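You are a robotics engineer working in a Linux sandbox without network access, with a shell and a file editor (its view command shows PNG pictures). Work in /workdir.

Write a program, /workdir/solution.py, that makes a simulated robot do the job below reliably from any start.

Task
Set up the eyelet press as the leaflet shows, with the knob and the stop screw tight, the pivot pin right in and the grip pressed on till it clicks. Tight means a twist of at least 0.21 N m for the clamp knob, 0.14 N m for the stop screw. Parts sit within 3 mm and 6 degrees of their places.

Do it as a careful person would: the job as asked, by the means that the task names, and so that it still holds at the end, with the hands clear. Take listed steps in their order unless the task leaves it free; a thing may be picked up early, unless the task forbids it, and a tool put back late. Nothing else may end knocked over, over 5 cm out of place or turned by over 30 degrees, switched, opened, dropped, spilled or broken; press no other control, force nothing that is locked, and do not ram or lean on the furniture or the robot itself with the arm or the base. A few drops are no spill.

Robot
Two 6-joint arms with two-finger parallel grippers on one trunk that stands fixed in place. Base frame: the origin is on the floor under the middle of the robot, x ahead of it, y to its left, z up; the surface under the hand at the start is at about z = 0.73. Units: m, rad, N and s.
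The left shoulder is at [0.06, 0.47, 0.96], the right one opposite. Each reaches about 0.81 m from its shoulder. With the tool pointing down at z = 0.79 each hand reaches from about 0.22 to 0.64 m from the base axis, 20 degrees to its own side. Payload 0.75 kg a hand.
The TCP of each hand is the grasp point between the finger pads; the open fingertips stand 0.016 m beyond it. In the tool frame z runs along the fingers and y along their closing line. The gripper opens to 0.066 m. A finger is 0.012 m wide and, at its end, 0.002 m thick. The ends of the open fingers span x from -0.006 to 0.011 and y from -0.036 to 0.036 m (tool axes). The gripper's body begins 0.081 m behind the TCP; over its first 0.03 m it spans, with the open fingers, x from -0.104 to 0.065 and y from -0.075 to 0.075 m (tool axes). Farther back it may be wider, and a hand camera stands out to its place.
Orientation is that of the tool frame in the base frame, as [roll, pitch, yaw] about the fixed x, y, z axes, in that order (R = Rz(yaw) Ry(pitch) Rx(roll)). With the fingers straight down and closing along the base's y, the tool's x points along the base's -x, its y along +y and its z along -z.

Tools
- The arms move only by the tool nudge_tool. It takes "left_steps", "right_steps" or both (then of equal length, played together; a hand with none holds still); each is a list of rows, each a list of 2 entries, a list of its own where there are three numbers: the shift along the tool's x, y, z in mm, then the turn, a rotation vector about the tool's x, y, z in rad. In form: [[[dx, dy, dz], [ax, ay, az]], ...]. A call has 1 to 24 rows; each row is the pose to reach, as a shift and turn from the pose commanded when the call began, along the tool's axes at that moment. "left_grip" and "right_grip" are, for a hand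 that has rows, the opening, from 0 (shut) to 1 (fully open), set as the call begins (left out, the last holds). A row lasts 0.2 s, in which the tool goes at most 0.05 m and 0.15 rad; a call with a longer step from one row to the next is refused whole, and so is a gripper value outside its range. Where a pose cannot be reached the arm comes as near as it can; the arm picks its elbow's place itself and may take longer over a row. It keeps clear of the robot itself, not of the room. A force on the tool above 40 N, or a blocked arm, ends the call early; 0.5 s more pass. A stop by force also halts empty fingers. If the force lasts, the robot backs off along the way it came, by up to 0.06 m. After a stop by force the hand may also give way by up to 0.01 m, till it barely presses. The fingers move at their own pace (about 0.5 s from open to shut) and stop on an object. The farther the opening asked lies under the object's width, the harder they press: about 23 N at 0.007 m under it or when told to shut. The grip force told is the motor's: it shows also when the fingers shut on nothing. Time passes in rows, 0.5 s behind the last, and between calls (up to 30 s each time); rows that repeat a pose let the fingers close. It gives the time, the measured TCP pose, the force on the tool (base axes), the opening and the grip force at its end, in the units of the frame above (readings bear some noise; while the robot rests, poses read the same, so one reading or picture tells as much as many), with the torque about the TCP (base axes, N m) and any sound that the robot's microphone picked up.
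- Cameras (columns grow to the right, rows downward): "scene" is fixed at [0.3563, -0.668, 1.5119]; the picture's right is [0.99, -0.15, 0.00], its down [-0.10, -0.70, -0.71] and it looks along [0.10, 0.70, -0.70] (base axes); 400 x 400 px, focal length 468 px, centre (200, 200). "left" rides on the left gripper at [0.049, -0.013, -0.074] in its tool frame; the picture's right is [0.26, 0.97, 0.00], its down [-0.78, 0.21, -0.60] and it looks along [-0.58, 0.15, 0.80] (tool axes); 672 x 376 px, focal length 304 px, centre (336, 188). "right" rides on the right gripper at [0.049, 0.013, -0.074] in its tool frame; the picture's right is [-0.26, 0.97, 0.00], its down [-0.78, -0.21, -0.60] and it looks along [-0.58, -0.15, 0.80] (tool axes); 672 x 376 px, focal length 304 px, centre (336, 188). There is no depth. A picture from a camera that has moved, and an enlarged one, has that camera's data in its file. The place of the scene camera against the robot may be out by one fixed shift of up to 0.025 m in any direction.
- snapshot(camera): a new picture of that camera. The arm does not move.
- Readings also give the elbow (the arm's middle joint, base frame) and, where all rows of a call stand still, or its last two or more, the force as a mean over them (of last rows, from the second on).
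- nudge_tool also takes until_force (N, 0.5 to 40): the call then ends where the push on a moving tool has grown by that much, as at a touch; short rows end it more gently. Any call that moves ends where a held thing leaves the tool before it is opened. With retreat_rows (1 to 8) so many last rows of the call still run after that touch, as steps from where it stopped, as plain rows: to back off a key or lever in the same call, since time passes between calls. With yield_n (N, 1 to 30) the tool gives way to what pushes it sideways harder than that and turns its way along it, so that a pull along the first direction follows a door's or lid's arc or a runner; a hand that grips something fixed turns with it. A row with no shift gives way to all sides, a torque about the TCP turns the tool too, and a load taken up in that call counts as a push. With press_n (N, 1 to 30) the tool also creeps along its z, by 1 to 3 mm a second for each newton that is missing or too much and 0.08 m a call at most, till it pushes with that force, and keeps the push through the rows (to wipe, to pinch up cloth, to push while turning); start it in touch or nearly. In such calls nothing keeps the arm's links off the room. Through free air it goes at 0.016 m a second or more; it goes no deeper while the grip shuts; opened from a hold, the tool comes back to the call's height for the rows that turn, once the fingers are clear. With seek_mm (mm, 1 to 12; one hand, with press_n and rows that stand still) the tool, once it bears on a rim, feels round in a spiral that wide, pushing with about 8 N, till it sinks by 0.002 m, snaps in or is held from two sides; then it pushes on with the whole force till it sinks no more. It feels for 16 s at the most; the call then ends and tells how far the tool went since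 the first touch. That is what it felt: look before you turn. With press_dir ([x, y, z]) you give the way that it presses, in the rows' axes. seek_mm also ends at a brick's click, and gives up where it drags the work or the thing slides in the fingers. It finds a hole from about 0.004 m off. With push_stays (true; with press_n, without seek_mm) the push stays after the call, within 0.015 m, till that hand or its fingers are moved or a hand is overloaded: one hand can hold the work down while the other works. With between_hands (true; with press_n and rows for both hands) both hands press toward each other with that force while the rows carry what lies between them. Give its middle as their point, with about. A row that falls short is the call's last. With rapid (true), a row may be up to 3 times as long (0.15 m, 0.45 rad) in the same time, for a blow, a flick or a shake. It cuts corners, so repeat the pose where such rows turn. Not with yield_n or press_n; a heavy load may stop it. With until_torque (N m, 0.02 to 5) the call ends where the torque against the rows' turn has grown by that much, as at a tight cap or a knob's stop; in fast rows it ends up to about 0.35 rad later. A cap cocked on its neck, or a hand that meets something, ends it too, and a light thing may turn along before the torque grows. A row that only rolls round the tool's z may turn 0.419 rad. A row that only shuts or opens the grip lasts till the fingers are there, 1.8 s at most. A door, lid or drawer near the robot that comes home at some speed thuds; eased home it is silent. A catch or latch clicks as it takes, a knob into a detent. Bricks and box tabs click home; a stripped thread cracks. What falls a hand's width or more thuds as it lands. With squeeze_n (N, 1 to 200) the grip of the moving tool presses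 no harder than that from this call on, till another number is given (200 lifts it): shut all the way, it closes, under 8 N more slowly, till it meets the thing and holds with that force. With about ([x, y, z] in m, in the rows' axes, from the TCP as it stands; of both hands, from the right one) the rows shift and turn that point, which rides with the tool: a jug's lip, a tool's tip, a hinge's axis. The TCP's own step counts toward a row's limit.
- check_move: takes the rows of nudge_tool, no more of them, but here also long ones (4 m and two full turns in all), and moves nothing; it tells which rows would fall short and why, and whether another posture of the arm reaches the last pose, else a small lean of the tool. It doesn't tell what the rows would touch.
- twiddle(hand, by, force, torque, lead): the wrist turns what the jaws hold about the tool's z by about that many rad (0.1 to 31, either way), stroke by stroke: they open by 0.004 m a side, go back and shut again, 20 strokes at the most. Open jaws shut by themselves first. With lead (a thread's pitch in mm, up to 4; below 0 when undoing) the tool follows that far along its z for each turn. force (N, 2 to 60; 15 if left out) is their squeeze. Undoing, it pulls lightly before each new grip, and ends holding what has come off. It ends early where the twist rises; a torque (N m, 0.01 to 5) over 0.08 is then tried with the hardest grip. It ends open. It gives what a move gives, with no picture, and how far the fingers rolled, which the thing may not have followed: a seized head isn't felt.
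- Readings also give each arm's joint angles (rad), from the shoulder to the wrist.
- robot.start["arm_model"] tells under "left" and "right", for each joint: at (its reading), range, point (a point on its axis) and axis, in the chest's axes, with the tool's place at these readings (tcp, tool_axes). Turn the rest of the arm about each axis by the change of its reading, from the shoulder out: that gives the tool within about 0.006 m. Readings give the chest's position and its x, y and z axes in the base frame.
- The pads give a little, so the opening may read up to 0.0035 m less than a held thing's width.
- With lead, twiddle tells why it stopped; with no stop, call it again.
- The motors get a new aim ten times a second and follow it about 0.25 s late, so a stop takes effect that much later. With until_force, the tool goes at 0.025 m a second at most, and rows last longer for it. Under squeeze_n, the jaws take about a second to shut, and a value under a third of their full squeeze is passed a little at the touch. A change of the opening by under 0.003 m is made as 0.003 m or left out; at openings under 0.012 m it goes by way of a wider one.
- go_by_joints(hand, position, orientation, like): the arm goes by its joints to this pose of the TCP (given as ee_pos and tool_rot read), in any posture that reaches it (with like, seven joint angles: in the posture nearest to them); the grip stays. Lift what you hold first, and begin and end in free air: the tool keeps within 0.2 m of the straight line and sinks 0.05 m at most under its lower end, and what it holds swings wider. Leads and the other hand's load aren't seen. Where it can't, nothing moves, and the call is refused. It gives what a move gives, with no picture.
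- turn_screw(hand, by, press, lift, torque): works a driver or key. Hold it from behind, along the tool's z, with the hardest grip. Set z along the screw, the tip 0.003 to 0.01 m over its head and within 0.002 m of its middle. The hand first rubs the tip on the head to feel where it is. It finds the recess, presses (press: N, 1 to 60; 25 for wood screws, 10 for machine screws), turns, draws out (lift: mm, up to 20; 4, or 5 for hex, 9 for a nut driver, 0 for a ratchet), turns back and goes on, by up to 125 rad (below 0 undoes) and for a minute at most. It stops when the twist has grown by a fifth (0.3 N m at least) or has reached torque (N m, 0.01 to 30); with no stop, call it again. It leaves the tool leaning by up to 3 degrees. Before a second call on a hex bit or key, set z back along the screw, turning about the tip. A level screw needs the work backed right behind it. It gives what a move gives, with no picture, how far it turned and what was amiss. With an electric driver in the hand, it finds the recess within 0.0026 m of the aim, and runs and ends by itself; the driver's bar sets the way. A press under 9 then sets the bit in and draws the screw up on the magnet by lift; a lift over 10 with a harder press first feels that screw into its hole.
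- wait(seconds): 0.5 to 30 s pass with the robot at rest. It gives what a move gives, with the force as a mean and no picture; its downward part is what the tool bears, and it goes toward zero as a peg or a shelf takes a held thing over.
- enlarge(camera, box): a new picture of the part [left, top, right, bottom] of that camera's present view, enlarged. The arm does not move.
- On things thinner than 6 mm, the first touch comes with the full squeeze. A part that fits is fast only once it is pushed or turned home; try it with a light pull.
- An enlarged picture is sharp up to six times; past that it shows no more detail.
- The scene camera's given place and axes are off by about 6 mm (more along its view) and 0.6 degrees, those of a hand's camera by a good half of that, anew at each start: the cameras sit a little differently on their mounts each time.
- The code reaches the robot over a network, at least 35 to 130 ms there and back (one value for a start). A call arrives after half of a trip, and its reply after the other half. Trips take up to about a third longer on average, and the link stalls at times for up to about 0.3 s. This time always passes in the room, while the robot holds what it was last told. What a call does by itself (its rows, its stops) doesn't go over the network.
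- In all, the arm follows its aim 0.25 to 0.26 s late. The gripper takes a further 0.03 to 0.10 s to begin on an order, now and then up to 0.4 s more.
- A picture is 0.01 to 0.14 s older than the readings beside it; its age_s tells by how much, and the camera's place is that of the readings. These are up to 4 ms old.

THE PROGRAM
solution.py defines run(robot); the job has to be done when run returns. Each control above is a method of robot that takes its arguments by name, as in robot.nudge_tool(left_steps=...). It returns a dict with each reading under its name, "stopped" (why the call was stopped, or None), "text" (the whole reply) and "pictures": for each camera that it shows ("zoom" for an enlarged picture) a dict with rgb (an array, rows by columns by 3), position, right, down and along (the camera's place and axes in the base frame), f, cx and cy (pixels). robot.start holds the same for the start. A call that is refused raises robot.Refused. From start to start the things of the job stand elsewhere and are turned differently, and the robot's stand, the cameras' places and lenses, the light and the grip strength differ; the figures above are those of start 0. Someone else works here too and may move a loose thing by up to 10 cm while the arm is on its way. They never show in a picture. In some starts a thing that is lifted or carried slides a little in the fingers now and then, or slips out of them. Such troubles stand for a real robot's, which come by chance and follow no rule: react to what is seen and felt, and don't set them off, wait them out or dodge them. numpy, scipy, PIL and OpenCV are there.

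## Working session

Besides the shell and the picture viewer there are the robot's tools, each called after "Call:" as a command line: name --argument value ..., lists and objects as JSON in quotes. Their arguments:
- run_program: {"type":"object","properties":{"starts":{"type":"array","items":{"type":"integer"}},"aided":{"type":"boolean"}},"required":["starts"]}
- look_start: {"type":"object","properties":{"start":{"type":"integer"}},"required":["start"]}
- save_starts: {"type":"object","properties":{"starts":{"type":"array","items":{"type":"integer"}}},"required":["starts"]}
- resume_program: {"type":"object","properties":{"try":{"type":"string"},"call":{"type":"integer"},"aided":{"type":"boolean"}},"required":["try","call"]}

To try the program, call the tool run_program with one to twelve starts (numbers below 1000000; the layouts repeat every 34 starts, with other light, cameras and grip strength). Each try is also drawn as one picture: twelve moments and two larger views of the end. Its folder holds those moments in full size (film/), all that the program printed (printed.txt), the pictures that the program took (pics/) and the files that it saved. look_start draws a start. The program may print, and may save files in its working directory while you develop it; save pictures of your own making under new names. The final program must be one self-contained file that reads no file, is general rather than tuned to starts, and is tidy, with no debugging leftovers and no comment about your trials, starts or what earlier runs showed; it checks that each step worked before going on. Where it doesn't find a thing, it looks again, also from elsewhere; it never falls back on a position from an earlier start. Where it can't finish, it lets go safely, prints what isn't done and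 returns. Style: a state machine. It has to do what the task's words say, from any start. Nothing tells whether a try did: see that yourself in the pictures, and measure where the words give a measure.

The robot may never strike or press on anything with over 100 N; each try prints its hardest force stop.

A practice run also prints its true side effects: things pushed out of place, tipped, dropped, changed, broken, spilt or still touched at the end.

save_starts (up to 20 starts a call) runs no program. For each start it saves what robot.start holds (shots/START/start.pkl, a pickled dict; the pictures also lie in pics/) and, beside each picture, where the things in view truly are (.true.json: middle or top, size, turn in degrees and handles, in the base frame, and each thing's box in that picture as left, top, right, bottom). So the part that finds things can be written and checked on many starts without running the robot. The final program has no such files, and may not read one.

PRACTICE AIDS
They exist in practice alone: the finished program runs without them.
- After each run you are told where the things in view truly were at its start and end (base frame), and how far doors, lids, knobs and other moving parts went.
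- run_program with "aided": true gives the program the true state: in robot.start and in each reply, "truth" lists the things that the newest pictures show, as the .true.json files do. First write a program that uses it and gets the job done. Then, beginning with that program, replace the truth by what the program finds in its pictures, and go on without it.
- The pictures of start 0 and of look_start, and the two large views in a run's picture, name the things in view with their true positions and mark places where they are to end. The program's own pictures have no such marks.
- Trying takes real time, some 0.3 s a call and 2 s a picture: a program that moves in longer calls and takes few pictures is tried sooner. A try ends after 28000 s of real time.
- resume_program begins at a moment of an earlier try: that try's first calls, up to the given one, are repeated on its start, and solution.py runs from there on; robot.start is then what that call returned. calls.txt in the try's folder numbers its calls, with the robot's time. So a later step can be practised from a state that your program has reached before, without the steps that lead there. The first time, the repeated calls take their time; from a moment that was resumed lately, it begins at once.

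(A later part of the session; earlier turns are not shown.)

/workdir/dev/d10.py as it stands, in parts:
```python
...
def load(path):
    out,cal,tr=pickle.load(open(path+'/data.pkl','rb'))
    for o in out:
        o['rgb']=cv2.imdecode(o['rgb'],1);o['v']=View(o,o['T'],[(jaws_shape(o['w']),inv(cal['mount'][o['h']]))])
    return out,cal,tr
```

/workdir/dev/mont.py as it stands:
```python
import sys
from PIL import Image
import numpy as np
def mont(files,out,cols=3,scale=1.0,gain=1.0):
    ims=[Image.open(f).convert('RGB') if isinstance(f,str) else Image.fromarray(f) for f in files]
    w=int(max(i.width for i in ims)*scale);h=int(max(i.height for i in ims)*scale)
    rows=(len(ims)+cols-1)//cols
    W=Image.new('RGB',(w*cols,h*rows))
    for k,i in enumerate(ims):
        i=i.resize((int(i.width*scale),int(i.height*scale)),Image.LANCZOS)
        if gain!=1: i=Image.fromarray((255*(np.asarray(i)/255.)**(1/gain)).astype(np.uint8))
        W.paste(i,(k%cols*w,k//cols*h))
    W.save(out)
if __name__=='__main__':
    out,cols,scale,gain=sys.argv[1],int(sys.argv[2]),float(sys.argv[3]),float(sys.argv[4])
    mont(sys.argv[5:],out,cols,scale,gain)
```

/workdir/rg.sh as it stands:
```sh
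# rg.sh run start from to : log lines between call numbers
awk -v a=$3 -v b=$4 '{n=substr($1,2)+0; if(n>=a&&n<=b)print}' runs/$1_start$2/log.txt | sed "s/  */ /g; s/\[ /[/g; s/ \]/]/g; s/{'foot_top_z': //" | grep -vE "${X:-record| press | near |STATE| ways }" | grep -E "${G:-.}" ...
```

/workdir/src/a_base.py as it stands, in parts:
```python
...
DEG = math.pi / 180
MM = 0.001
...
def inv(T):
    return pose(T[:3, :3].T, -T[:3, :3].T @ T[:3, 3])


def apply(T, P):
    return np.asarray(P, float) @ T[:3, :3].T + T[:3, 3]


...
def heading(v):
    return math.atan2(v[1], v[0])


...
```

Call:
run_program --starts '[21,22,23,31,55,56,57,65,61,43]' --aided true

```text
start 21: the program ran to its end; ended at 2495 s after 899 calls; force stops 0; side effects: none; picture: runs/066_start21/film.png
truly, at the start (base frame, m): die shoe middle [0.364, 0.291, 0.735], turned -172.0 degrees; eyelet die middle [0.644, 0.073, 0.742], turned 134.0 degrees; return spring middle [0.449, -0.032, 0.757], turned 59.0 degrees; press ram middle [0.599, 0.202, 0.797], turned -91.0 degrees; press lever middle [0.516, -0.239, 0.762], turned 164.0 degrees; pivot pin middle [0.429, -0.211, 0.755], turned -71.0 degrees; clamp knob middle [0.562, 0.341, 0.744], turned 69.0 degrees; stop screw middle [0.572, 0.092, 0.738], turned -120.0 degrees; lever grip middle [0.466, -0.309, 0.759], turned -71.0 degrees; tooling rack middle [0.536, 0.175, 0.752], turned -91.0 degrees; lever rest middle [0.48, -0.256, 0.742], turned -71.0 degrees; rewind button middle [0.421, 0.513, 0.747], turned -84.0 degrees; brake ring middle [0.479, 0.519, 0.751], turned -84.0 degrees
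truly, at the end (base frame, m): die shoe middle [0.495, -0.027, 0.749], turned -85.0 degrees; eyelet die middle [0.529, -0.024, 0.756], turned -102.0 degrees; return spring middle [0.529, -0.024, 0.863], turned -76.0 degrees; press ram middle [0.529, -0.024, 0.831], turned 102.0 degrees; press lever middle [0.533, -0.063, 0.894], turned 98.0 degrees; pivot pin middle [0.515, 0.019, 0.894], turned -84.0 degrees; clamp knob middle [0.469, -0.03, 0.755], turned 140.0 degrees; stop screw middle [0.532, -0.062, 0.858], turned 91.0 degrees; lever grip middle [0.541, -0.152, 0.893], turned 8.0 degrees; small parts board middle [0.449, 0.541, 0.741], turned -84.0 degrees; brake ring middle [0.479, 0.519, 0.751], turned -84.0 degrees; lower tape shell middle [0.361, 0.807, 0.74], turned -104.0 degrees; board cover middle [0.54, -0.606, 0.743], turned 6.0 degrees
Trouble while fitting the die: there is no way to handle the die
Trouble while fitting the screw: there is no way to handle the screw
Trouble while fitting the screw: the screw is not in its seat
Trouble while fitting the spring: the spring is not where it was
The press is set up.

start 22: the program ran to its end; ended at 2416 s after 896 calls; force stops 0; side effects: none; picture: runs/066_start22/film.png
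truly, at the start (base frame, m): die shoe middle [0.227, 0.089, 0.735], turned -101.0 degrees; eyelet die middle [0.228, 0.09, 0.752], turned 94.0 degrees; return spring middle [0.276, 0.256, 0.755], turned -16.0 degrees; press ram middle [0.38, 0.23, 0.797], turned -91.0 degrees; press lever middle [0.326, -0.269, 0.762], turned 124.0 degrees; pivot pin middle [0.277, -0.191, 0.755], turned -111.0 degrees; clamp knob middle [0.474, 0.208, 0.744], turned 37.0 degrees; stop screw middle [0.325, 0.107, 0.741], turned 143.0 degrees; lever grip middle [0.243, -0.29, 0.759], turned -111.0 degrees; eyelet press leaflet middle [0.529, -0.103, 0.863], turned -89.0 degrees; lever rest middle [0.287, -0.259, 0.742], turned -111.0 degrees; tooling rack middle [0.317, 0.204, 0.752], turned -91.0 degrees; brake ring middle [0.37, 0.471, 0.751], turned -90.0 degrees; rewind button middle [0.312, 0.471, 0.747], turned -90.0 degrees
truly, at the end (base frame, m): die shoe middle [0.332, -0.074, 0.749], turned -90.0 degrees; eyelet die middle [0.366, -0.074, 0.756], turned -143.0 degrees; return spring middle [0.365, -0.074, 0.863], turned -30.0 degrees; press ram middle [0.366, -0.074, 0.831], turned -53.0 degrees; press lever middle [0.365, -0.114, 0.894], turned 90.0 degrees; pivot pin middle [0.357, -0.03, 0.894], turned -90.0 degrees; clamp knob middle [0.305, -0.074, 0.755], turned 72.0 degrees; stop screw middle [0.365, -0.112, 0.858], turned 164.0 degrees; lever grip middle [0.365, -0.202, 0.892], turned 1.0 degrees; board cover middle [0.318, -0.654, 0.743], turned 0.0 degrees
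The press is set up.

start 23: the program ran to its end; ended at 348 s after 141 calls; force stops 0; side effects: none; picture: runs/066_start23/film.png
truly, at the start (base frame, m): die shoe middle [0.523, 0.155, 0.735], turned 173.0 degrees; return spring middle [0.275, 0.124, 0.743], turned 5.0 degrees; press ram middle [0.375, 0.523, 0.797], turned -56.0 degrees; press lever middle [0.37, -0.057, 0.762], turned 154.0 degrees; pivot pin middle [0.289, -0.013, 0.755], turned -81.0 degrees; clamp knob middle [0.368, 0.352, 0.744], turned 15.0 degrees; stop screw middle [0.326, 0.462, 0.754], turned -86.0 degrees; lever grip middle [0.309, -0.116, 0.759], turned -81.0 degrees; lever rest middle [0.331, -0.067, 0.742], turned -81.0 degrees
truly, at the end (base frame, m): die shoe middle [0.567, 0.203, 0.735], turned -175.0 degrees; eyelet die middle [0.444, 0.232, 0.756], turned 30.0 degrees; return spring middle [0.451, 0.374, 0.743], turned 9.0 degrees; press ram middle [0.375, 0.523, 0.797], turned -56.0 degrees; press lever middle [0.37, -0.057, 0.762], turned 154.0 degrees; clamp knob middle [0.368, 0.352, 0.744], turned 15.0 degrees; stop screw middle [0.326, 0.462, 0.754], turned -86.0 degrees; lever grip middle [0.309, -0.116, 0.759], turned -81.0 degrees; brake ring middle [0.293, 0.693, 0.751], turned -75.0 degrees; small parts board middle [0.26, 0.71, 0.741], turned -75.0 degrees; tooling rack middle [0.339, 0.465, 0.752], turned -56.0 degrees
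Trouble while fitting the shoe: the left arm was stopped: the held thing left the tool
Trouble while fitting the shoe: there is no way to handle the shoe
Not fitted, or not confirmed: shoe, die, knob, screw, spring, ram, lever, pin, grip

start 31: the program ran to its end; ended at 2121 s after 724 calls; force stops 0; side effects: none; picture: runs/066_start31/film.png
truly, at the start (base frame, m): die shoe middle [0.233, -0.072, 0.735], turned 180.0 degrees; eyelet die middle [0.241, 0.384, 0.754], turned -149.0 degrees; return spring middle [0.47, 0.26, 0.743], turned -109.0 degrees; press ram middle [0.361, 0.349, 0.797], turned -107.0 degrees; press lever middle [0.496, -0.168, 0.762], turned 167.0 degrees; pivot pin middle [0.407, -0.144, 0.755], turned -68.0 degrees; clamp knob middle [0.412, 0.192, 0.744], turned 3.0 degrees; stop screw middle [0.339, 0.181, 0.741], turned -52.0 degrees; lever grip middle [0.449, -0.24, 0.759], turned -68.0 degrees; tooling rack middle [0.294, 0.341, 0.752], turned -107.0 degrees; eyelet press leaflet middle [0.647, 0.158, 0.863], turned -83.0 degrees; lever rest middle [0.46, -0.187, 0.742], turned -68.0 degrees
truly, at the end (base frame, m): die shoe middle [0.341, 0.021, 0.749], turned -84.0 degrees; eyelet die middle [0.374, 0.024, 0.756], turned -46.0 degrees; return spring middle [0.373, 0.024, 0.863], turned -148.0 degrees; press ram middle [0.373, 0.024, 0.831], turned -169.0 degrees; press lever middle [0.378, -0.015, 0.894], turned 99.0 degrees; pivot pin middle [0.359, 0.067, 0.894], turned -84.0 degrees; clamp knob middle [0.314, 0.018, 0.755], turned 140.0 degrees; stop screw middle [0.377, -0.014, 0.858], turned -164.0 degrees; lever grip middle [0.387, -0.103, 0.893], turned 9.0 degrees; rewind button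 middle [0.263, 0.561, 0.747], turned -84.0 degrees; brake ring middle [0.321, 0.567, 0.751], turned -84.0 degrees; small parts board middle [0.29, 0.589, 0.741], turned -84.0 degrees; board cover middle [0.388, -0.557, 0.743], turned 6.0 degrees; tooling rack middle [0.294, 0.341, 0.752], turned -107.0 degrees
Trouble while fitting the shoe: there is no way to handle the shoe
The press is set up.

start 55: the program ran to its end; ended at 2381 s after 833 calls; force stops 0; side effects: none; picture: runs/066_start55/film.png
truly, at the start (base frame, m): die shoe middle [0.364, 0.291, 0.735], turned -172.0 degrees; eyelet die middle [0.644, 0.073, 0.742], turned 134.0 degrees; return spring middle [0.449, -0.032, 0.757], turned 59.0 degrees; press ram middle [0.599, 0.202, 0.797], turned -91.0 degrees; press lever middle [0.516, -0.239, 0.762], turned 164.0 degrees; pivot pin middle [0.429, -0.211, 0.755], turned -71.0 degrees; clamp knob middle [0.562, 0.341, 0.744], turned 69.0 degrees; stop screw middle [0.572, 0.092, 0.738], turned -120.0 degrees; lever grip middle [0.466, -0.309, 0.759], turned -71.0 degrees; tooling rack middle [0.536, 0.175, 0.752], turned -91.0 degrees; lever rest middle [0.48, -0.256, 0.742], turned -71.0 degrees; rewind button middle [0.421, 0.513, 0.747], turned -84.0 degrees; brake ring middle [0.479, 0.519, 0.751], turned -84.0 degrees
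truly, at the end (base frame, m): die shoe middle [0.495, -0.027, 0.749], turned -84.0 degrees; eyelet die middle [0.528, -0.024, 0.756], turned -142.0 degrees; return spring middle [0.529, -0.023, 0.863], turned -176.0 degrees; press ram middle [0.529, -0.024, 0.831], turned 98.0 degrees; press lever middle [0.533, -0.063, 0.894], turned 102.0 degrees; pivot pin middle [0.515, 0.019, 0.894], turned -84.0 degrees; clamp knob middle [0.469, -0.03, 0.755], turned 146.0 degrees; stop screw middle [0.532, -0.062, 0.858], turned 64.0 degrees; lever grip middle [0.541, -0.152, 0.893], turned 7.0 degrees; small parts board middle [0.449, 0.541, 0.741], turned -84.0 degrees; brake ring middle [0.479, 0.519, 0.751], turned -84.0 degrees; lower tape shell middle [0.361, 0.807, 0.74], turned -104.0 degrees; board cover middle [0.54, -0.606, 0.743], turned 6.0 degrees
Trouble while fitting the die: there is no way to handle the die
Trouble while fitting the screw: there is no way to handle the screw
The press is set up.

start 56: the program ran to its end; ended at 2308 s after 821 calls; force stops 0; side effects: none; picture: runs/066_start56/film.png
truly, at the start (base frame, m): die shoe middle [0.227, 0.089, 0.735], turned -101.0 degrees; eyelet die middle [0.228, 0.09, 0.752], turned 94.0 degrees; return spring middle [0.276, 0.256, 0.755], turned -16.0 degrees; press ram middle [0.38, 0.23, 0.797], turned -91.0 degrees; press lever middle [0.326, -0.269, 0.762], turned 124.0 degrees; pivot pin middle [0.277, -0.191, 0.755], turned -111.0 degrees; clamp knob middle [0.474, 0.208, 0.744], turned 37.0 degrees; stop screw middle [0.325, 0.107, 0.741], turned 143.0 degrees; lever grip middle [0.243, -0.29, 0.759], turned -111.0 degrees; eyelet press leaflet middle [0.529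, -0.103, 0.863], turned -89.0 degrees; lever rest middle [0.287, -0.259, 0.742], turned -111.0 degrees; tooling rack middle [0.317, 0.204, 0.752], turned -91.0 degrees; brake ring middle [0.37, 0.471, 0.751], turned -90.0 degrees; rewind button middle [0.312, 0.471, 0.747], turned -90.0 degrees
truly, at the end (base frame, m): die shoe middle [0.332, -0.074, 0.749], turned -90.0 degrees; eyelet die middle [0.365, -0.075, 0.756], turned -144.0 degrees; return spring middle [0.365, -0.075, 0.863], turned -13.0 degrees; press ram middle [0.366, -0.074, 0.831], turned -56.0 degrees; press lever middle [0.365, -0.114, 0.894], turned 94.0 degrees; pivot pin middle [0.356, -0.03, 0.894], turned -94.0 degrees; clamp knob middle [0.305, -0.074, 0.755], turned 111.0 degrees; stop screw middle [0.365, -0.112, 0.858], turned 165.0 degrees; lever grip middle [0.365, -0.202, 0.893], turned 1.0 degrees; board cover middle [0.318, -0.654, 0.743], turned 0.0 degrees
Trouble while fitting the shoe: the shoe lies otherwise than was thought
The press is set up.

start 57: the program ran to its end; ended at 2145 s after 770 calls; force stops 0; side effects: none; picture: runs/066_start57/film.png
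truly, at the start (base frame, m): die shoe middle [0.523, 0.155, 0.735], turned 173.0 degrees; eyelet die middle [0.444, 0.232, 0.756], turned 30.0 degrees; return spring middle [0.275, 0.124, 0.743], turned 5.0 degrees; press ram middle [0.375, 0.523, 0.797], turned -56.0 degrees; press lever middle [0.37, -0.057, 0.762], turned 154.0 degrees; pivot pin middle [0.289, -0.013, 0.755], turned -81.0 degrees; clamp knob middle [0.368, 0.352, 0.744], turned 15.0 degrees; stop screw middle [0.326, 0.462, 0.754], turned -86.0 degrees; lever grip middle [0.309, -0.116, 0.759], turned -81.0 degrees; lever rest middle [0.331, -0.067, 0.742], turned -81.0 degrees; tooling rack middle [0.339, 0.465, 0.752], turned -56.0 degrees
truly, at the end (base frame, m): die shoe middle [0.396, 0.157, 0.749], turned -75.0 degrees; eyelet die middle [0.428, 0.165, 0.756], turned -153.0 degrees; return spring middle [0.428, 0.164, 0.863], turned -41.0 degrees; press ram middle [0.428, 0.165, 0.831], turned -145.0 degrees; press lever middle [0.438, 0.127, 0.894], turned 102.0 degrees; pivot pin middle [0.407, 0.205, 0.894], turned -76.0 degrees; clamp knob middle [0.37, 0.15, 0.755], turned -152.0 degrees; stop screw middle [0.438, 0.128, 0.858], turned -122.0 degrees; lever grip middle [0.461, 0.041, 0.893], turned 17.0 degrees; rewind button middle [0.237, 0.678, 0.747], turned -75.0 degrees; brake ring middle [0.293, 0.693, 0.751], turned -75.0 degrees; small parts board middle [0.26, 0.71, 0.741], turned -75.0 degrees; tooling rack middle [0.34, 0.465, 0.752], turned -56.0 degrees; spring drum middle [0.28, 0.744, 0.746], turned -75.0 degrees
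The press is set up.

start 65: the program ran to its end; ended at 2252 s after 799 calls; force stops 0; side effects: none; picture: runs/066_start65/film.png
truly, at the start (base frame, m): die shoe middle [0.233, -0.072, 0.735], turned 180.0 degrees; eyelet die middle [0.241, 0.384, 0.754], turned -149.0 degrees; return spring middle [0.47, 0.26, 0.743], turned -109.0 degrees; press ram middle [0.361, 0.349, 0.797], turned -107.0 degrees; press lever middle [0.496, -0.168, 0.762], turned 167.0 degrees; pivot pin middle [0.407, -0.144, 0.755], turned -68.0 degrees; clamp knob middle [0.412, 0.192, 0.744], turned 3.0 degrees; stop screw middle [0.339, 0.181, 0.741], turned -52.0 degrees; lever grip middle [0.449, -0.24, 0.759], turned -68.0 degrees; tooling rack middle [0.294, 0.341, 0.752], turned -107.0 degrees; eyelet press leaflet middle [0.647, 0.158, 0.863], turned -83.0 degrees; lever rest middle [0.46, -0.187, 0.742], turned -68.0 degrees
truly, at the end (base frame, m): die shoe middle [0.341, 0.021, 0.749], turned -84.0 degrees; eyelet die middle [0.373, 0.024, 0.756], turned -48.0 degrees; return spring middle [0.373, 0.024, 0.863], turned -155.0 degrees; press ram middle [0.374, 0.024, 0.831], turned -172.0 degrees; press lever middle [0.377, -0.015, 0.894], turned 92.0 degrees; pivot pin middle [0.36, 0.067, 0.894], turned -84.0 degrees; clamp knob middle [0.314, 0.018, 0.755], turned 159.0 degrees; stop screw middle [0.377, -0.014, 0.858], turned -164.0 degrees; lever grip middle [0.386, -0.104, 0.893], turned 8.0 degrees; rewind button middle [0.263, 0.561, 0.747], turned -84.0 degrees; brake ring middle [0.321, 0.567, 0.751], turned -84.0 degrees; spring drum middle [0.315, 0.619, 0.746], turned -84.0 degrees; small parts board middle [0.29, 0.589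, 0.741], turned -84.0 degrees; board cover middle [0.388, -0.557, 0.743], turned 6.0 degrees; tooling rack middle [0.294, 0.341, 0.752], turned -107.0 degrees; sewing tape leaflet middle [0.525, 0.784, 0.863], turned -84.0 degrees
Trouble while fitting the shoe: there is no way to handle the shoe
The press is set up.

start 61: the program ran to its end; ended at 2267 s after 787 calls; force stops 0; side effects: none; picture: runs/066_start61/film.png
truly, at the start (base frame, m): die shoe middle [0.312, 0.141, 0.735], turned -173.0 degrees; eyelet die middle [0.332, 0.352, 0.742], turned -74.0 degrees; return spring middle [0.408, 0.093, 0.743], turned 113.0 degrees; press ram middle [0.472, 0.482, 0.797], turned -86.0 degrees; press lever middle [0.493, -0.061, 0.762], turned 149.0 degrees; pivot pin middle [0.415, -0.011, 0.755], turned -86.0 degrees; clamp knob middle [0.458, 0.338, 0.744], turned 116.0 degrees; stop screw middle [0.4, 0.399, 0.753], turned -16.0 degrees; lever grip middle [0.426, -0.115, 0.759], turned -86.0 degrees; lever rest middle [0.453, -0.069, 0.742], turned -86.0 degrees; tooling rack middle [0.412, 0.45, 0.752], turned -86.0 degrees
truly, at the end (base frame, m): die shoe middle [0.442, 0.146, 0.749], turned -78.0 degrees; eyelet die middle [0.474, 0.153, 0.756], turned 152.0 degrees; return spring middle [0.475, 0.152, 0.863], turned 119.0 degrees; press ram middle [0.474, 0.153, 0.831], turned -159.0 degrees; press lever middle [0.483, 0.114, 0.894], turned -82.0 degrees; pivot pin middle [0.456, 0.193, 0.894], turned -78.0 degrees; clamp knob middle [0.416, 0.14, 0.755], turned -165.0 degrees; stop screw middle [0.482, 0.115, 0.858], turned -135.0 degrees; lever grip middle [0.501, 0.027, 0.893], turned 13.0 degrees; rewind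 button middle [0.307, 0.674, 0.747], turned -78.0 degrees; brake ring middle [0.363, 0.686, 0.751], turned -78.0 degrees; small parts board middle [0.331, 0.705, 0.741], turned -78.0 degrees; spring drum middle [0.352, 0.738, 0.746], turned -78.0 degrees; tooling rack middle [0.411, 0.45, 0.752], turned -86.0 degrees
Trouble while fitting the die: the die is not where it was
The press is set up.

start 43: the program ran to its end; ended at 3905 s after 1538 calls; force stops 0; side effects: none; picture: runs/066_start43/film.png
truly, at the start (base frame, m): die shoe middle [0.238, 0.01, 0.735], turned 156.0 degrees; eyelet die middle [0.466, 0.291, 0.742], turned -6.0 degrees; return spring middle [0.336, -0.07, 0.757], turned -78.0 degrees; press ram middle [0.345, 0.283, 0.797], turned -76.0 degrees; press lever middle [0.431, -0.247, 0.762], turned 149.0 degrees; pivot pin middle [0.353, -0.197, 0.755], turned -86.0 degrees; clamp knob middle [0.356, 0.179, 0.744], turned -144.0 degrees; stop screw middle [0.333, 0.086, 0.741], turned -108.0 degrees; lever grip middle [0.364, -0.301, 0.759], turned -86.0 degrees; lever rest middle [0.391, -0.254, 0.742], turned -86.0 degrees; tooling rack middle [0.291, 0.241, 0.752], turned -76.0 degrees; eyelet press leaflet middle [0.669, 0.016, 0.863], turned -90.0 degrees
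truly, at the end (base frame, m): die shoe middle [0.355, -0.063, 0.749], turned -89.0 degrees; eyelet die middle [0.388, -0.062, 0.756], turned 68.0 degrees; return spring middle [0.388, -0.063, 0.863], turned 159.0 degrees; press ram middle [0.389, -0.062, 0.831], turned 157.0 degrees; press lever middle [0.39, -0.101, 0.894], turned 85.0 degrees; pivot pin middle [0.378, -0.018, 0.894], turned -92.0 degrees; clamp knob middle [0.328, -0.064, 0.755], turned -71.0 degrees; stop screw middle [0.389, -0.1, 0.858], turned 176.0 degrees; lever grip middle [0.392, -0.19, 0.893], turned 3.0 degrees; rewind button middle [0.32, 0.481, 0.747], turned -89.0 degrees; spring drum middle [0.377, 0.536, 0.746], turned -89.0 degrees; small parts board middle [0.349, 0.507, 0.741], turned -89.0 degrees; brake ring middle [0.378, 0.483, 0.751], turned -89.0 degrees; board cover middle [0.357, -0.643, 0.743], turned 1.0 degrees; lower tape shell middle [0.281, 0.779, 0.74], turned -109.0 degrees; sewing tape leaflet middle [0.599, 0.683, 0.863], turned -89.0 degrees
Trouble while fitting the knob: the knob is not where it was
Trouble while fitting the die: the die is not in its seat
Trouble while fitting the die: the knob was not found
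Trouble while fitting the die: the die is not made out in the fingers
Trouble while fitting the die: the die is not in its seat
Trouble while fitting the die: there is no way to handle the die
The press is set up.
```

```bash
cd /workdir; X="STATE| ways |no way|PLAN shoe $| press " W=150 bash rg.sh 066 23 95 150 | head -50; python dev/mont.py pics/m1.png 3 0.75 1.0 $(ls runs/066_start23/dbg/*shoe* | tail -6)
```

```text
[97] try shoe 0.487 398 0.998 False False False [531.16 149.88 735.11] -0.232
[99] try shoe 0.745 398 0.997 False False False [529.32 150.19 734.89] -0.0761
[99] record shoe 0.745 [529.36 150.18 734.77] [-0. -0. 1.] -0.122
[101] try die 0.771 270 0.704 False False False [450.58 228.29 756.74] 15.1
[101] record die 0.771 [451. 227.81 755.62] [-0. -0. 1.] -1.15
[101] DUMP sur real 233 robot 126
[101] PLAN spring l c0.3+0.0 t0 | l c0.3+0.0 t0
[104] record spring 0.602 [280.45 121.36 743.08] [0. -0. 1.] -0.874
[106] record spring 0.608 [280.55 121.43 743.12] [0. -0. 1.] -0.819
[108] at part [-0.12 -0.08 0.44]
[109] gripped spring 19.9 32.9
[111] inspect spring 0.749 370 [1.03 -0.01 -1.12] [-0.01 -0.18 -0.] 19.9
[115] inspect spring 0.764 368 [-0.04 0.03 0.11] [-0.1 0.01 -0.] 19.9
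[121] record spring 0.599 [459.24 369.23 743.1] [0. -0. 1.] -1.01
[121] PLAN shoe l c3.8+1.5 t40 | l c2.0+1.5 t40
[124] record shoe 0.777 [528.87 149.01 734.89] [0. 0. 1.] -0.62
[126] record shoe 0.791 [528.86 148.78 734.91] [0. 0. 1.] -0.577
[128] at part [0.19 0.98 -0.42]
[129] gripped shoe 29.4 33
[131] inspect shoe 0.862 279 [-0.06 0.1 -1.25] [-0.01 0.2 0.01] 29.4
[131] PLAN shoe l c2.6+0.0 t40
[132] STOPPED nudge_tool stopped in row 15 (left hand): the held thing left the tool; the commanded pose is now the measured one
[134] TROUBLE the left arm was stopped: the held thing left the tool 
[137] try shoe 0.5 310 0.185 False False True [664.51 160.81 736.88] 1.7
[139] try shoe 0.826 400 0.998 False False False [574.39 197.01 735.11] -3.08
[139] record shoe 0.826 [574.56 197.05 734.78] [-0. -0. 1.] -0.348
[141] VERDICT shoe [171 8 -14] die [26 66 0] knob [42 201 -11] screw [-32 356 -104] spring [68 202 -120] ram [31 365 -34] lever [-116 -157 -132] pin [
[141] END t 347.5 {'shoe': 22.5}
[141] DUMP end real 540 robot 200
```

View /workdir/pics/m1.png

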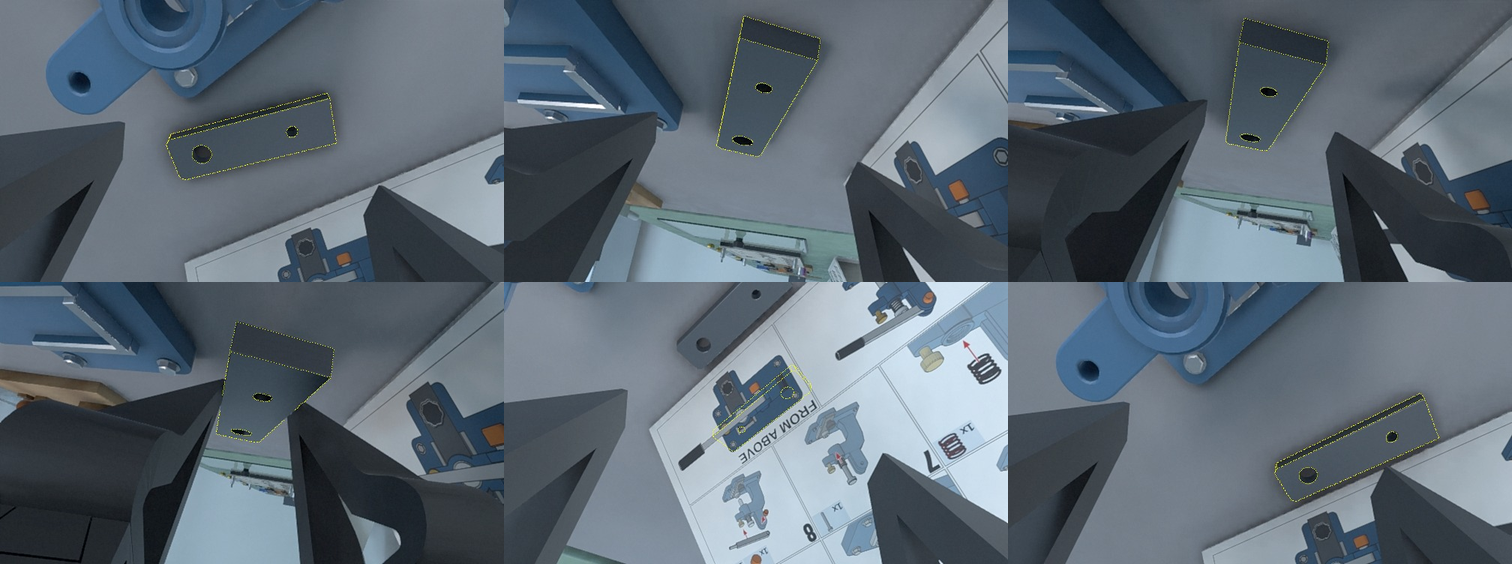

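```bash
cd /workdir; cat dev/drops.py | head -30; for f in runs/0[456]*/log.txt; do awk -v f=$f '/STATE/{part=$4} /PLAN/{mv=$3} /held thing left the tool;|has slipped out/{n=substr($1,2)+0; if(n>last+5){printf "%s:%s@%d ", substr(f,6,length(f)-13), mv, n}; last=n}' $f; done | fold -w 200; echo; ls -d runs/0[456]*/log.txt | wc -l
```

```text
import glob,re,sys,numpy as np
rows=[]
for d in sorted(glob.glob('runs/04[6-9]_start*')+glob.glob('runs/05*_start*')):
    try: L=open(d+'/log.txt').read().split('\n')
    except Exception: continue
    for i,l in enumerate(L):
        if 'STATE releasing knob' in l:
            c=[m for m in L[max(i-4,0):i] if 'centre' in m]
            if not c: continue
            v=[float(x) for x in re.findall(r'-?\d+\.\d*',c[-1].split('centre')[1])]
            n=int(l[1:].split(']')[0]);after=[m for m in L[i:i+25] if m and m[0]=='[' and int(m[1:].split(']')[0])<=n+8]
            die=any('MOVED die' in m for m in after);k=[m for m in after if 'MOVED knob' in m]
            plan=[m for m in L[:i] if 'PLAN knob' in m][-1].split('knob')[1]
            f=[m for m in L[:i] if 'gripped knob' in m][-1].split()[-2:]
            rows.append((die,d[5:8]+'_'+d.split('start')[1],v[1:3],v[4:7],plan,f,re.sub(' +',' ',k[0].split('by')[1].split('since')[0]) if k else ''))
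print(len(rows),sum(r[0] for r in rows))
for r in rows:
    if r[0]: print(*r[1:])
ok=np.array([r[2]+r[3] for r in rows if not r[0]]);print(ok.mean(0).round(2),ok.std(0).round(2))
import collections;print(collections.Counter((r[1][:3],r[0]) for r in rows))
043_start13:die@136 043_start13:die@186 043_start5:pin@857 043_start7:ram@599 043_start7:ram@606 043_start8:shoe@100 047_start13:shoe@101 047_start39:screw@353 047_start45:shoe@91 048_start37:die@122 
048_start39:ram@695 048_start39:lever@814 048_start42:lever@759 048_start42:lever@798 048_start7:shoe@123 048_start7:shoe@212 049_start41:shoe@110 049_start43:screw@491 050_start70:screw@388 051_start
104:screw@450 051_start108:shoe@139 051_start75:ram@564 053_start79:die@166 053_start81:shoe@80 053_start81:shoe@101 054_start138:lever@731 055_start176:ram@631 055_start182:screw@352 055_start182:scr
ew@374 056_start178:screw@368 056_start208:die@100 056_start208:ram@580 056_start209:ram@677 056_start211:shoe@113 056_start211:ram@629 056_start211:ram@648 056_start211:ram@688 056_start214:die@174 0
56_start214:die@228 063_start222:shoe@80 065_start24:screw@380 065_start27:die@130 065_start27:ram@524 066_start23:shoe@132 
134
```

```bash
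cd /workdir; G="PLAN|TROUBLE|MOVED|poke|centre|seated" W=130 bash rg.sh 066 43 90 420 | head -70
```

```text
[115] PLAN spring l c0.4+1.0 t20 | l c0.2+1.0 t20
[140] PLAN shoe l c2.9+1.5 t40 | l c2.0+1.5 t40 | l c1.9+1.4 t30 | l c3.7+1.4 t30
[141] MOVED knob by [78.56 -31.14 0.] tilt 90 90 since 140
[150] PLAN shoe l c2.4+0.0 t40 | l c1.9+1.4 t30 | l c3.7+1.4 t30
[155] MOVED knob by [-9.93 5.14 -4.] tilt 90 67 since 154
[158] MOVED shoe by [2.03 1.97 -6.] tilt 0 0 since 157
[158] MOVED knob by [-2.9 7.04 0.] tilt 67 67 since 157
[160] PLAN shoe l c2.1+1.4 t30 | l c3.7+1.4 t30
[170] PLAN shoe l c3.9+0.0 t30
[194] seated shoe 0.866 650 0.888 5 [-12.07 0.1 -0.28] [0.04 0.01 -0.] 0.807
[204] MOVED shoe by [13. -0.19 0.] tilt 0 0 since 203
[204] poke 1.5 [-0.34 0.23 -0.51] [-9.49 21.84 6.1]
[205] poke 3 [-0.24 0.03 -0.5] [-11.23 18.86 4.]
[213] seated shoe 0.823 610 0.856 5 [0.27 -0.15 -0.44] [-0.04 0.16 0.] 0.836
[213] PLAN die l c0.6+1.2 t40 | l c1.9+1.2 t22 | r c1.0+2.0 t7 | r c5.2+2.0 t55
[223] PLAN die l c2.2+0.0 t22 | r c1.0+2.0 t7 | r c5.2+2.0 t55
[231] MOVED die by [7.96 -3.12 0.] tilt 62 60 since 230
[233] PLAN die r c1.9+2.0 t14 | r c5.2+2.0 t55
[246] PLAN die r c4.9+0.0 t55
[266] seated shoe 0.828 287 0.875 5 [-0.92 -0.46 0.29] [0.16 -0.01 0.] 0.851
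[266] seated die 0.766 410 0.772 5 [0.42 0.26 0.7] [-0.31 0.04 0.] 0.902
[270] seated shoe 0.829 501 0.858 5 [0.37 0.68 -0.82] [0.1 -0.05 0.] 0.844
[270] PLAN knob l c5.0+2.6 t15 | l c0.5+2.6 t0 | l c1.1+1.4 t40 | l c0.9+1.4 t50
[275] TROUBLE the knob is not where it was 
[279] seated shoe 0.864 437 0.883 5 [0.22 0.13 -0.21] [-0.06 -0.02 0.] 0.671
[286] PLAN knob l c1.4+1.4 t17 | l c0.9+1.4 t50
[296] PLAN knob l c0.9+0.0 t50
[310] centre 0.764 [0.32 0.17 0.] [-0.42 0.85 0.95]
[312] centre 0.751 [0.44 0.17 0.] [-0.23 1.05 -0.35]
[314] centre 0.747 [0.04 -0.7 0.] [-0.61 -1.43 0.73]
[316] centre 0.753 [0.2 -0.72 0.] [-0.09 -0.51 -0.22]
[318] centre 0.745 [-0.3 0.31 0.] [-0.85 1.1 -1.86]
[320] centre 0.737 [-0.74 0.63 0.] [-0.33 0.93 -2.74]
[322] centre 0.744 [-0.05 -0. 0.] [0.39 -0.33 0.99]
[324] centre 0.745 [-0.14 0.02 0.] [0.38 0.13 0.3]
[325] MOVED shoe by [-5. 0.07 0.] tilt 0 0 since 324
[325] MOVED die by [-25.01 -71.65 -15.] tilt 0 60 since 324
[330] seated shoe 0.786 324 0.866 5 [-6.07 0.32 0.08] [-0.06 0.04 0.] 0.752
[330] seated die 0.221 452 0.389 5 [-0.18 -0.1 9.07] [-1.1 -1.04 0.] 0.445
[336] seated shoe 0.772 286 0.891 5 [-6.3 -0.51 0.26] [0.33 0. -0.] 0.806
[336] seated die 0.2 479 0.327 5 [-0.34 0.36 7.26] [-1.82 -1.43 -0.01] 0.775
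[342] seated shoe 0.801 283 0.902 5 [-6.01 -0.01 0.02] [-0.11 0.04 0.] 0.881
[342] seated die 0.26 465 0.407 5 [-0.14 -0.08 7.52] [0.02 -0.62 0.] 0.466
[342] TROUBLE the die is not in its seat 
```

```bash
cd /workdir; sed -i "s#runs/05\*_start\*#runs/0[5-9]*_start*#" dev/drops.py; python dev/drops.py | cut -c1-170
```

```text
124 8
050_68 [0.66, 0.3] [0.19, -0.29, 1.65]  l c3.6+0.0 t80 ['26.6', '32.5']  [ 0.73 -1.21 -7. ] tilt 0 0 
053_73 [-0.57, -0.02] [0.08, -0.2, -1.99]  r c0.3+0.0 t40 ['26.4', '33.2']  [ 0. 0. -5.] tilt 0 0 
054_140 [-0.68, -0.64] [-0.38, -0.01, -1.43]  l c0.5+0.0 t50 ['26.2', '29.3']  [-28.31 83.81 -23. ] tilt 0 90 
054_152 [-0.02, 0.49] [0.29, 0.13, 0.92]  l c1.6+0.0 t59 ['26.4', '26.8']  [-1.2 -1.89 -7. ] tilt 1 0 
055_149 [-0.69, -0.7] [-0.47, 0.08, 0.55]  l c1.2+0.0 t70 ['26.4', '31.1']  [-3.7 3.37 -4. ] tilt 1 11 
055_178 [-0.61, 0.29] [-0.1, 0.01, 1.28]  l c0.5+0.0 t51 ['26.3', '32.6']  [ 0.87 -1.11 -7. ] tilt 1 0 
055_187 [-0.49, 0.0] [-0.02, 0.37, 1.74]  l c2.4+0.0 t60 ['26.4', '33.1']  [-0.41 -1.96 -9. ] tilt 1 0 
056_216 [0.25, -0.24] [0.27, 0.05, -0.18]  l c1.2+0.0 t50 ['26.4', '33']  [-0.2 -0.98 2. ] tilt 0 1 
[-0.01  0.09  0.02 -0.02 -0.14] [0.37 0.42 0.25 0.24 1.03]
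Counter({('049', False): 12, ('051', False): 12, ('063', False): 12, ('056', False): 11, ('050', False): 10, ('054', False): 10, ('055', False): 10, ('066', False): 10, (
```

```bash
cd /workdir; grep -n -A28 "^def leaflet_pose" src/*.py | cut -d- -f3-; grep -n -A14 "^def boxes_shape" src/*.py | cut -d- -f3-; cat > dev/q9.py <<'E'
from util import *
for f in sorted(glob.glob('/workdir/runs/0[56]*/state_end.pkl'))[-48:]:
    d=pickle.load(open(f,'rb'));t=(d['extra'] or {}).get('eyelet press leaflet')
    if t and 'leaflet' in d['cell']['things']:
        L=d['cell']['things']['leaflet'];print(f.split('/')[3][4:],np.round(apply(inv(L),t['centre'])/MM),round(t['yaw']+90-heading(L[:3,0])/DEG),np.round(apply(inv(d['cal']['press']),L[:3,3])[:2]/MM),end=' | ')
print(t)
E
cd dev; python q9.py
```

```text
src/h_find.py:193:def leaflet_pose(views, press):
    """Where the leaflet stands: its foot is the longest straight step from the bench to something paler behind the press."""
    x, y = np.meshgrid(np.arange(0.05, 0.28, 0.002), np.arange(-0.4, 0.4, 0.01), indexing="ij")
    P, total, seen = apply(press, np.c_[x.ravel(), y.ravel(), np.zeros(x.size)]), np.zeros(x.shape), np.zeros(x.shape)
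    for view in views:
        free, level = view.open_to(P, [(SHAPES["press"], press)], 0.003), np.full(len(P), np.nan)
        u, v = np.rint(view.project(P[free])[0]).astype(int).T
        level[free] = np.log(view.rgb[v, u, 2] + 6.0)
        step = level.reshape(x.shape)[4:] - level.reshape(x.shape)[:-4]
        total[2:-2] += np.nan_to_num(np.clip(step, -0.25, 0.25))
        seen[2:-2] += np.isfinite(step)
    steps, options = total / (seen + 0.3), []
    for yaw in np.arange(-20, 21) * DEG:
        rows = np.clip(np.arange(len(x))[:, None] - np.rint(y * math.tan(yaw) / 0.002).astype(int), 0, len(x) - 1)
        score = cv2.blur(np.take_along_axis(steps, rows, 0), (43, 1), borderType=cv2.BORDER_CONSTANT) - 0.3 * x - 0.005 * np.abs(y)
        k = score.argmax()
        options.append((score.flat[k], pose(rot(EZ * yaw), (x.flat[k], y.flat[k], 0))))
    note("leaflet", max(o[0] for o in options), best_of(options, 1)[0][:3, 3] / MM, heading(best_of(options, 1)[0][:3, 0]) / DEG)
    return press @ best_of(options, 1)[0]


def loosened(info, shift, turn):
    """What is left of the knowledge of a pose when so much doubt is added."""
    return np.linalg.inv(np.linalg.inv(info + spread(0.1, 1.0)) + np.linalg.inv(spread(shift, turn)))


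def fused(new, old):
    """Two fits of one thing made into one, or the new one alone where they disagree."""
    difference = np.concatenate(gap(new.T, old.T))
src/c_models.py:213:def boxes_shape(*boxes, slopes=()):
    """Room to keep out of: boxes, and wedges (x, y0, y1) that lean back from a line on the bench as a leaflet does."""
    s = Shape()
    for box in boxes:
        s.slab(rect(*box[:4]), *box[4:])
    for x, *span in slopes:
        s.slab([(0, x), (275, x + 195), (275, x + 300), (0, x + 300)], *span, ALONG_Y)
    return s.done()


FINGER = finger_shape()
SHAPES = {"press": press_shape(), "rack": rack_shape(), "rest": rest_shape(), "shoe": shoe_shape(), "die": die_shape(),
          "knob": knob_shape(), "screw": screw_shape(), "spring": spring_shape(), "ram": ram_shape(),
          "lever": lever_shape(), "pin": pin_shape(), "grip": grip_shape(),
          "leaflet": boxes_shape(slopes=[(-15, -235, 235)]),
start182 [ 85. -11. 133.] 0 [201. 121.] | start184 [ 96.  -0. 133.] 0 [210. -30.] | start185 [ 93.   3. 133.] 0 [ 200. -110.] | start187 [ 92.  -8. 133.] 0 [196.  10.] | start189 [ 93.  11. 133.] -1 [220. -41.] | start136 [ 82. -17. 133.] -2 [180. 120.] | start171 [100.  -2. 133.] 0 [196.  50.] | start178 [ 88.  -2. 133.] 0 [203.  20.] | start206 [ 71.   1. 133.] 0 [222. 130.] | start207 [122.  -2. 133.] 0 [151. 179.] | start208 [ 94.   4. 133.] 0 [200.   0.] | start209 [ 92.   8. 133.] 0 [182. -40.] | start211 [ 85.  10. 133.] -1 [173.  49.] | start213 [ 93.  -1. 133.] 0 [190.  81.] | start214 [ 90.  -3. 133.] 1 [180.  90.] | start216 [ 84. -12. 133.] -1 [204. 119.] | start219 [ 92.   3. 133.] 0 [ 201. -110.] | start216 [ 84. -12. 133.] -1 [203. 120.] | start216 [ 84. -12. 133.] -1 [204. 121.] | start205 [100.  -3. 133.] 0 [197.  50.] | start210 [ 90.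   6. 133.] 0 [181. -80.] | start212 [ 88.  -2. 133.] 0 [203.  19.] | start215 [ 88.   4. 133.] 1 [172. -50.] | start217 [ 83.   4. 133.] 1 [ 99. -30.] | start218 [ 95.   9. 133.] -1 [212. -39.] | start220 [ 84. -13. 133.] -2 [223.  59.] | start221 [ 92.  -9. 133.] -1 [196.  10.] | start222 [107.  -3. 133.] 0 [105. -80.] | start223 [ 90.   5. 133.] 1 [223. -31.] | start240 [ 71.   2. 133.] 0 [222. 129.] | start250 [ 86. -11. 133.] 0 [200. 120.] | start21 [ 97.  15. 133.] 0 [183.  10.] | start22 [ 92.  -4. 133.] -1 [ 70. -30.] | start23 [ 99.   8. 133.] 1 [168.  72.] | start24 [ 80.  -1. 133.] 0 [203. -40.] | start27 [ 84.   3. 133.] 0 [186.  80.] | start30 [ 91.  -4. 133.] -1 [211.   1.] | start31 [ 88.   3. 133.] 1 [196. 110.] | start21 [ 97.  15. 133.] 0 [183.   9.] | start22 [ 92.  -4. 133.] -1 [ 70. -29.] | start23 [ 98.   6. 133.] 0 [170.  70.] | start31 [ 88.   3. 133.] 1 [197. 111.] | start43 [ 91.  -1. 133.] 0 [192.  81.] | start55 [ 96.  23. 133.] -1 [184.  -0.] | start56 [ 92.  -4. 133.] -1 [ 71. -29.] | start57 [ 98.   9. 133.] 1 [168.  71.] | start61 [ 85.   3. 133.] 0 [187.  80.] | start65 [ 88.   4. 133.] 1 [196. 111.] | {'name': 'eyelet press leaflet', 'centre': [0.647, 0.158, 0.863], 'size': [0.42, 0.193, 0.265], 'yaw': -83.0, 'tilt': 0, 'foot_top_z': [0.73, 0.995], 'at': 797, 'held': False}
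```

```bash
cd /workdir && ls && wc -l src/*.py && cat mk.sh && cat ed.sh && ls dev | head -80
```

```text
__pycache__
dev
ed.sh
lg.sh
mk.sh
ov.sh
pics
rg.sh
runs
shots
solution.py
src
st.sh
start0
sur.sh
   148 src/a_base.py
   120 src/b_shape.py
   233 src/c_models.py
   227 src/d_vision.py
   183 src/e_plan.py
    88 src/f_calib.py
   193 src/g_arm.py
   225 src/h_find.py
   411 src/i_sight.py
   275 src/j_hold.py
   304 src/k_work.py
   304 src/l_fit.py
   150 src/m_secure.py
   307 src/n_job.py
  3168 total
#!/bin/bash
cd /workdir && cat src/*.py dev/hooks.py dev/$1.py > solution.py && python -m py_compile solution.py && python -m pyflakes solution.py 2>/dev/null | grep -v "imported but" | head
#!/bin/bash
# usage: bash ed.sh <<'E' ... E   (python with sub/between)
cd /workdir && (echo "from ed import *"; cat) | PYTHONPATH=dev:$PYTHONPATH python -
att.py
ba.py
bias.py
c1.py
camposes.pkl
d10.py
d7.py
drops.py
ed.py
f1.py
f10.py
f2.py
f3.py
f4.py
f5.py
f6.py
f7.py
f8.py
f9.py
head.txt
hooks.py
ins.py
ins2.py
ins3.py
jolt.py
k0.py
k1.py
k2.py
k3.py
k4.py
lay.py
lay2.py
mont.py
mounts.pkl
mv.py
mv2.py
mv3.py
old
p1.py
p10.py
p11.py
p12.py
p13.py
p14.py
p15.py
p16.py
p17.py
p18.py
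p19.py
p2.py
p20.py
p21.py
p22.py
p23.py
p24.py
p25.py
p3.py
p4.py
p5.py
p6.py
p7.py
p8.py
p9.py
pressfits.pkl
pressviews.pkl
q1.py
q2.py
q3.py
q4.py
q5.py
q6.py
q7.py
q8.py
q9.py
stop.py
strip.py
t1.py
t10.py
t11.py
t12.py
```

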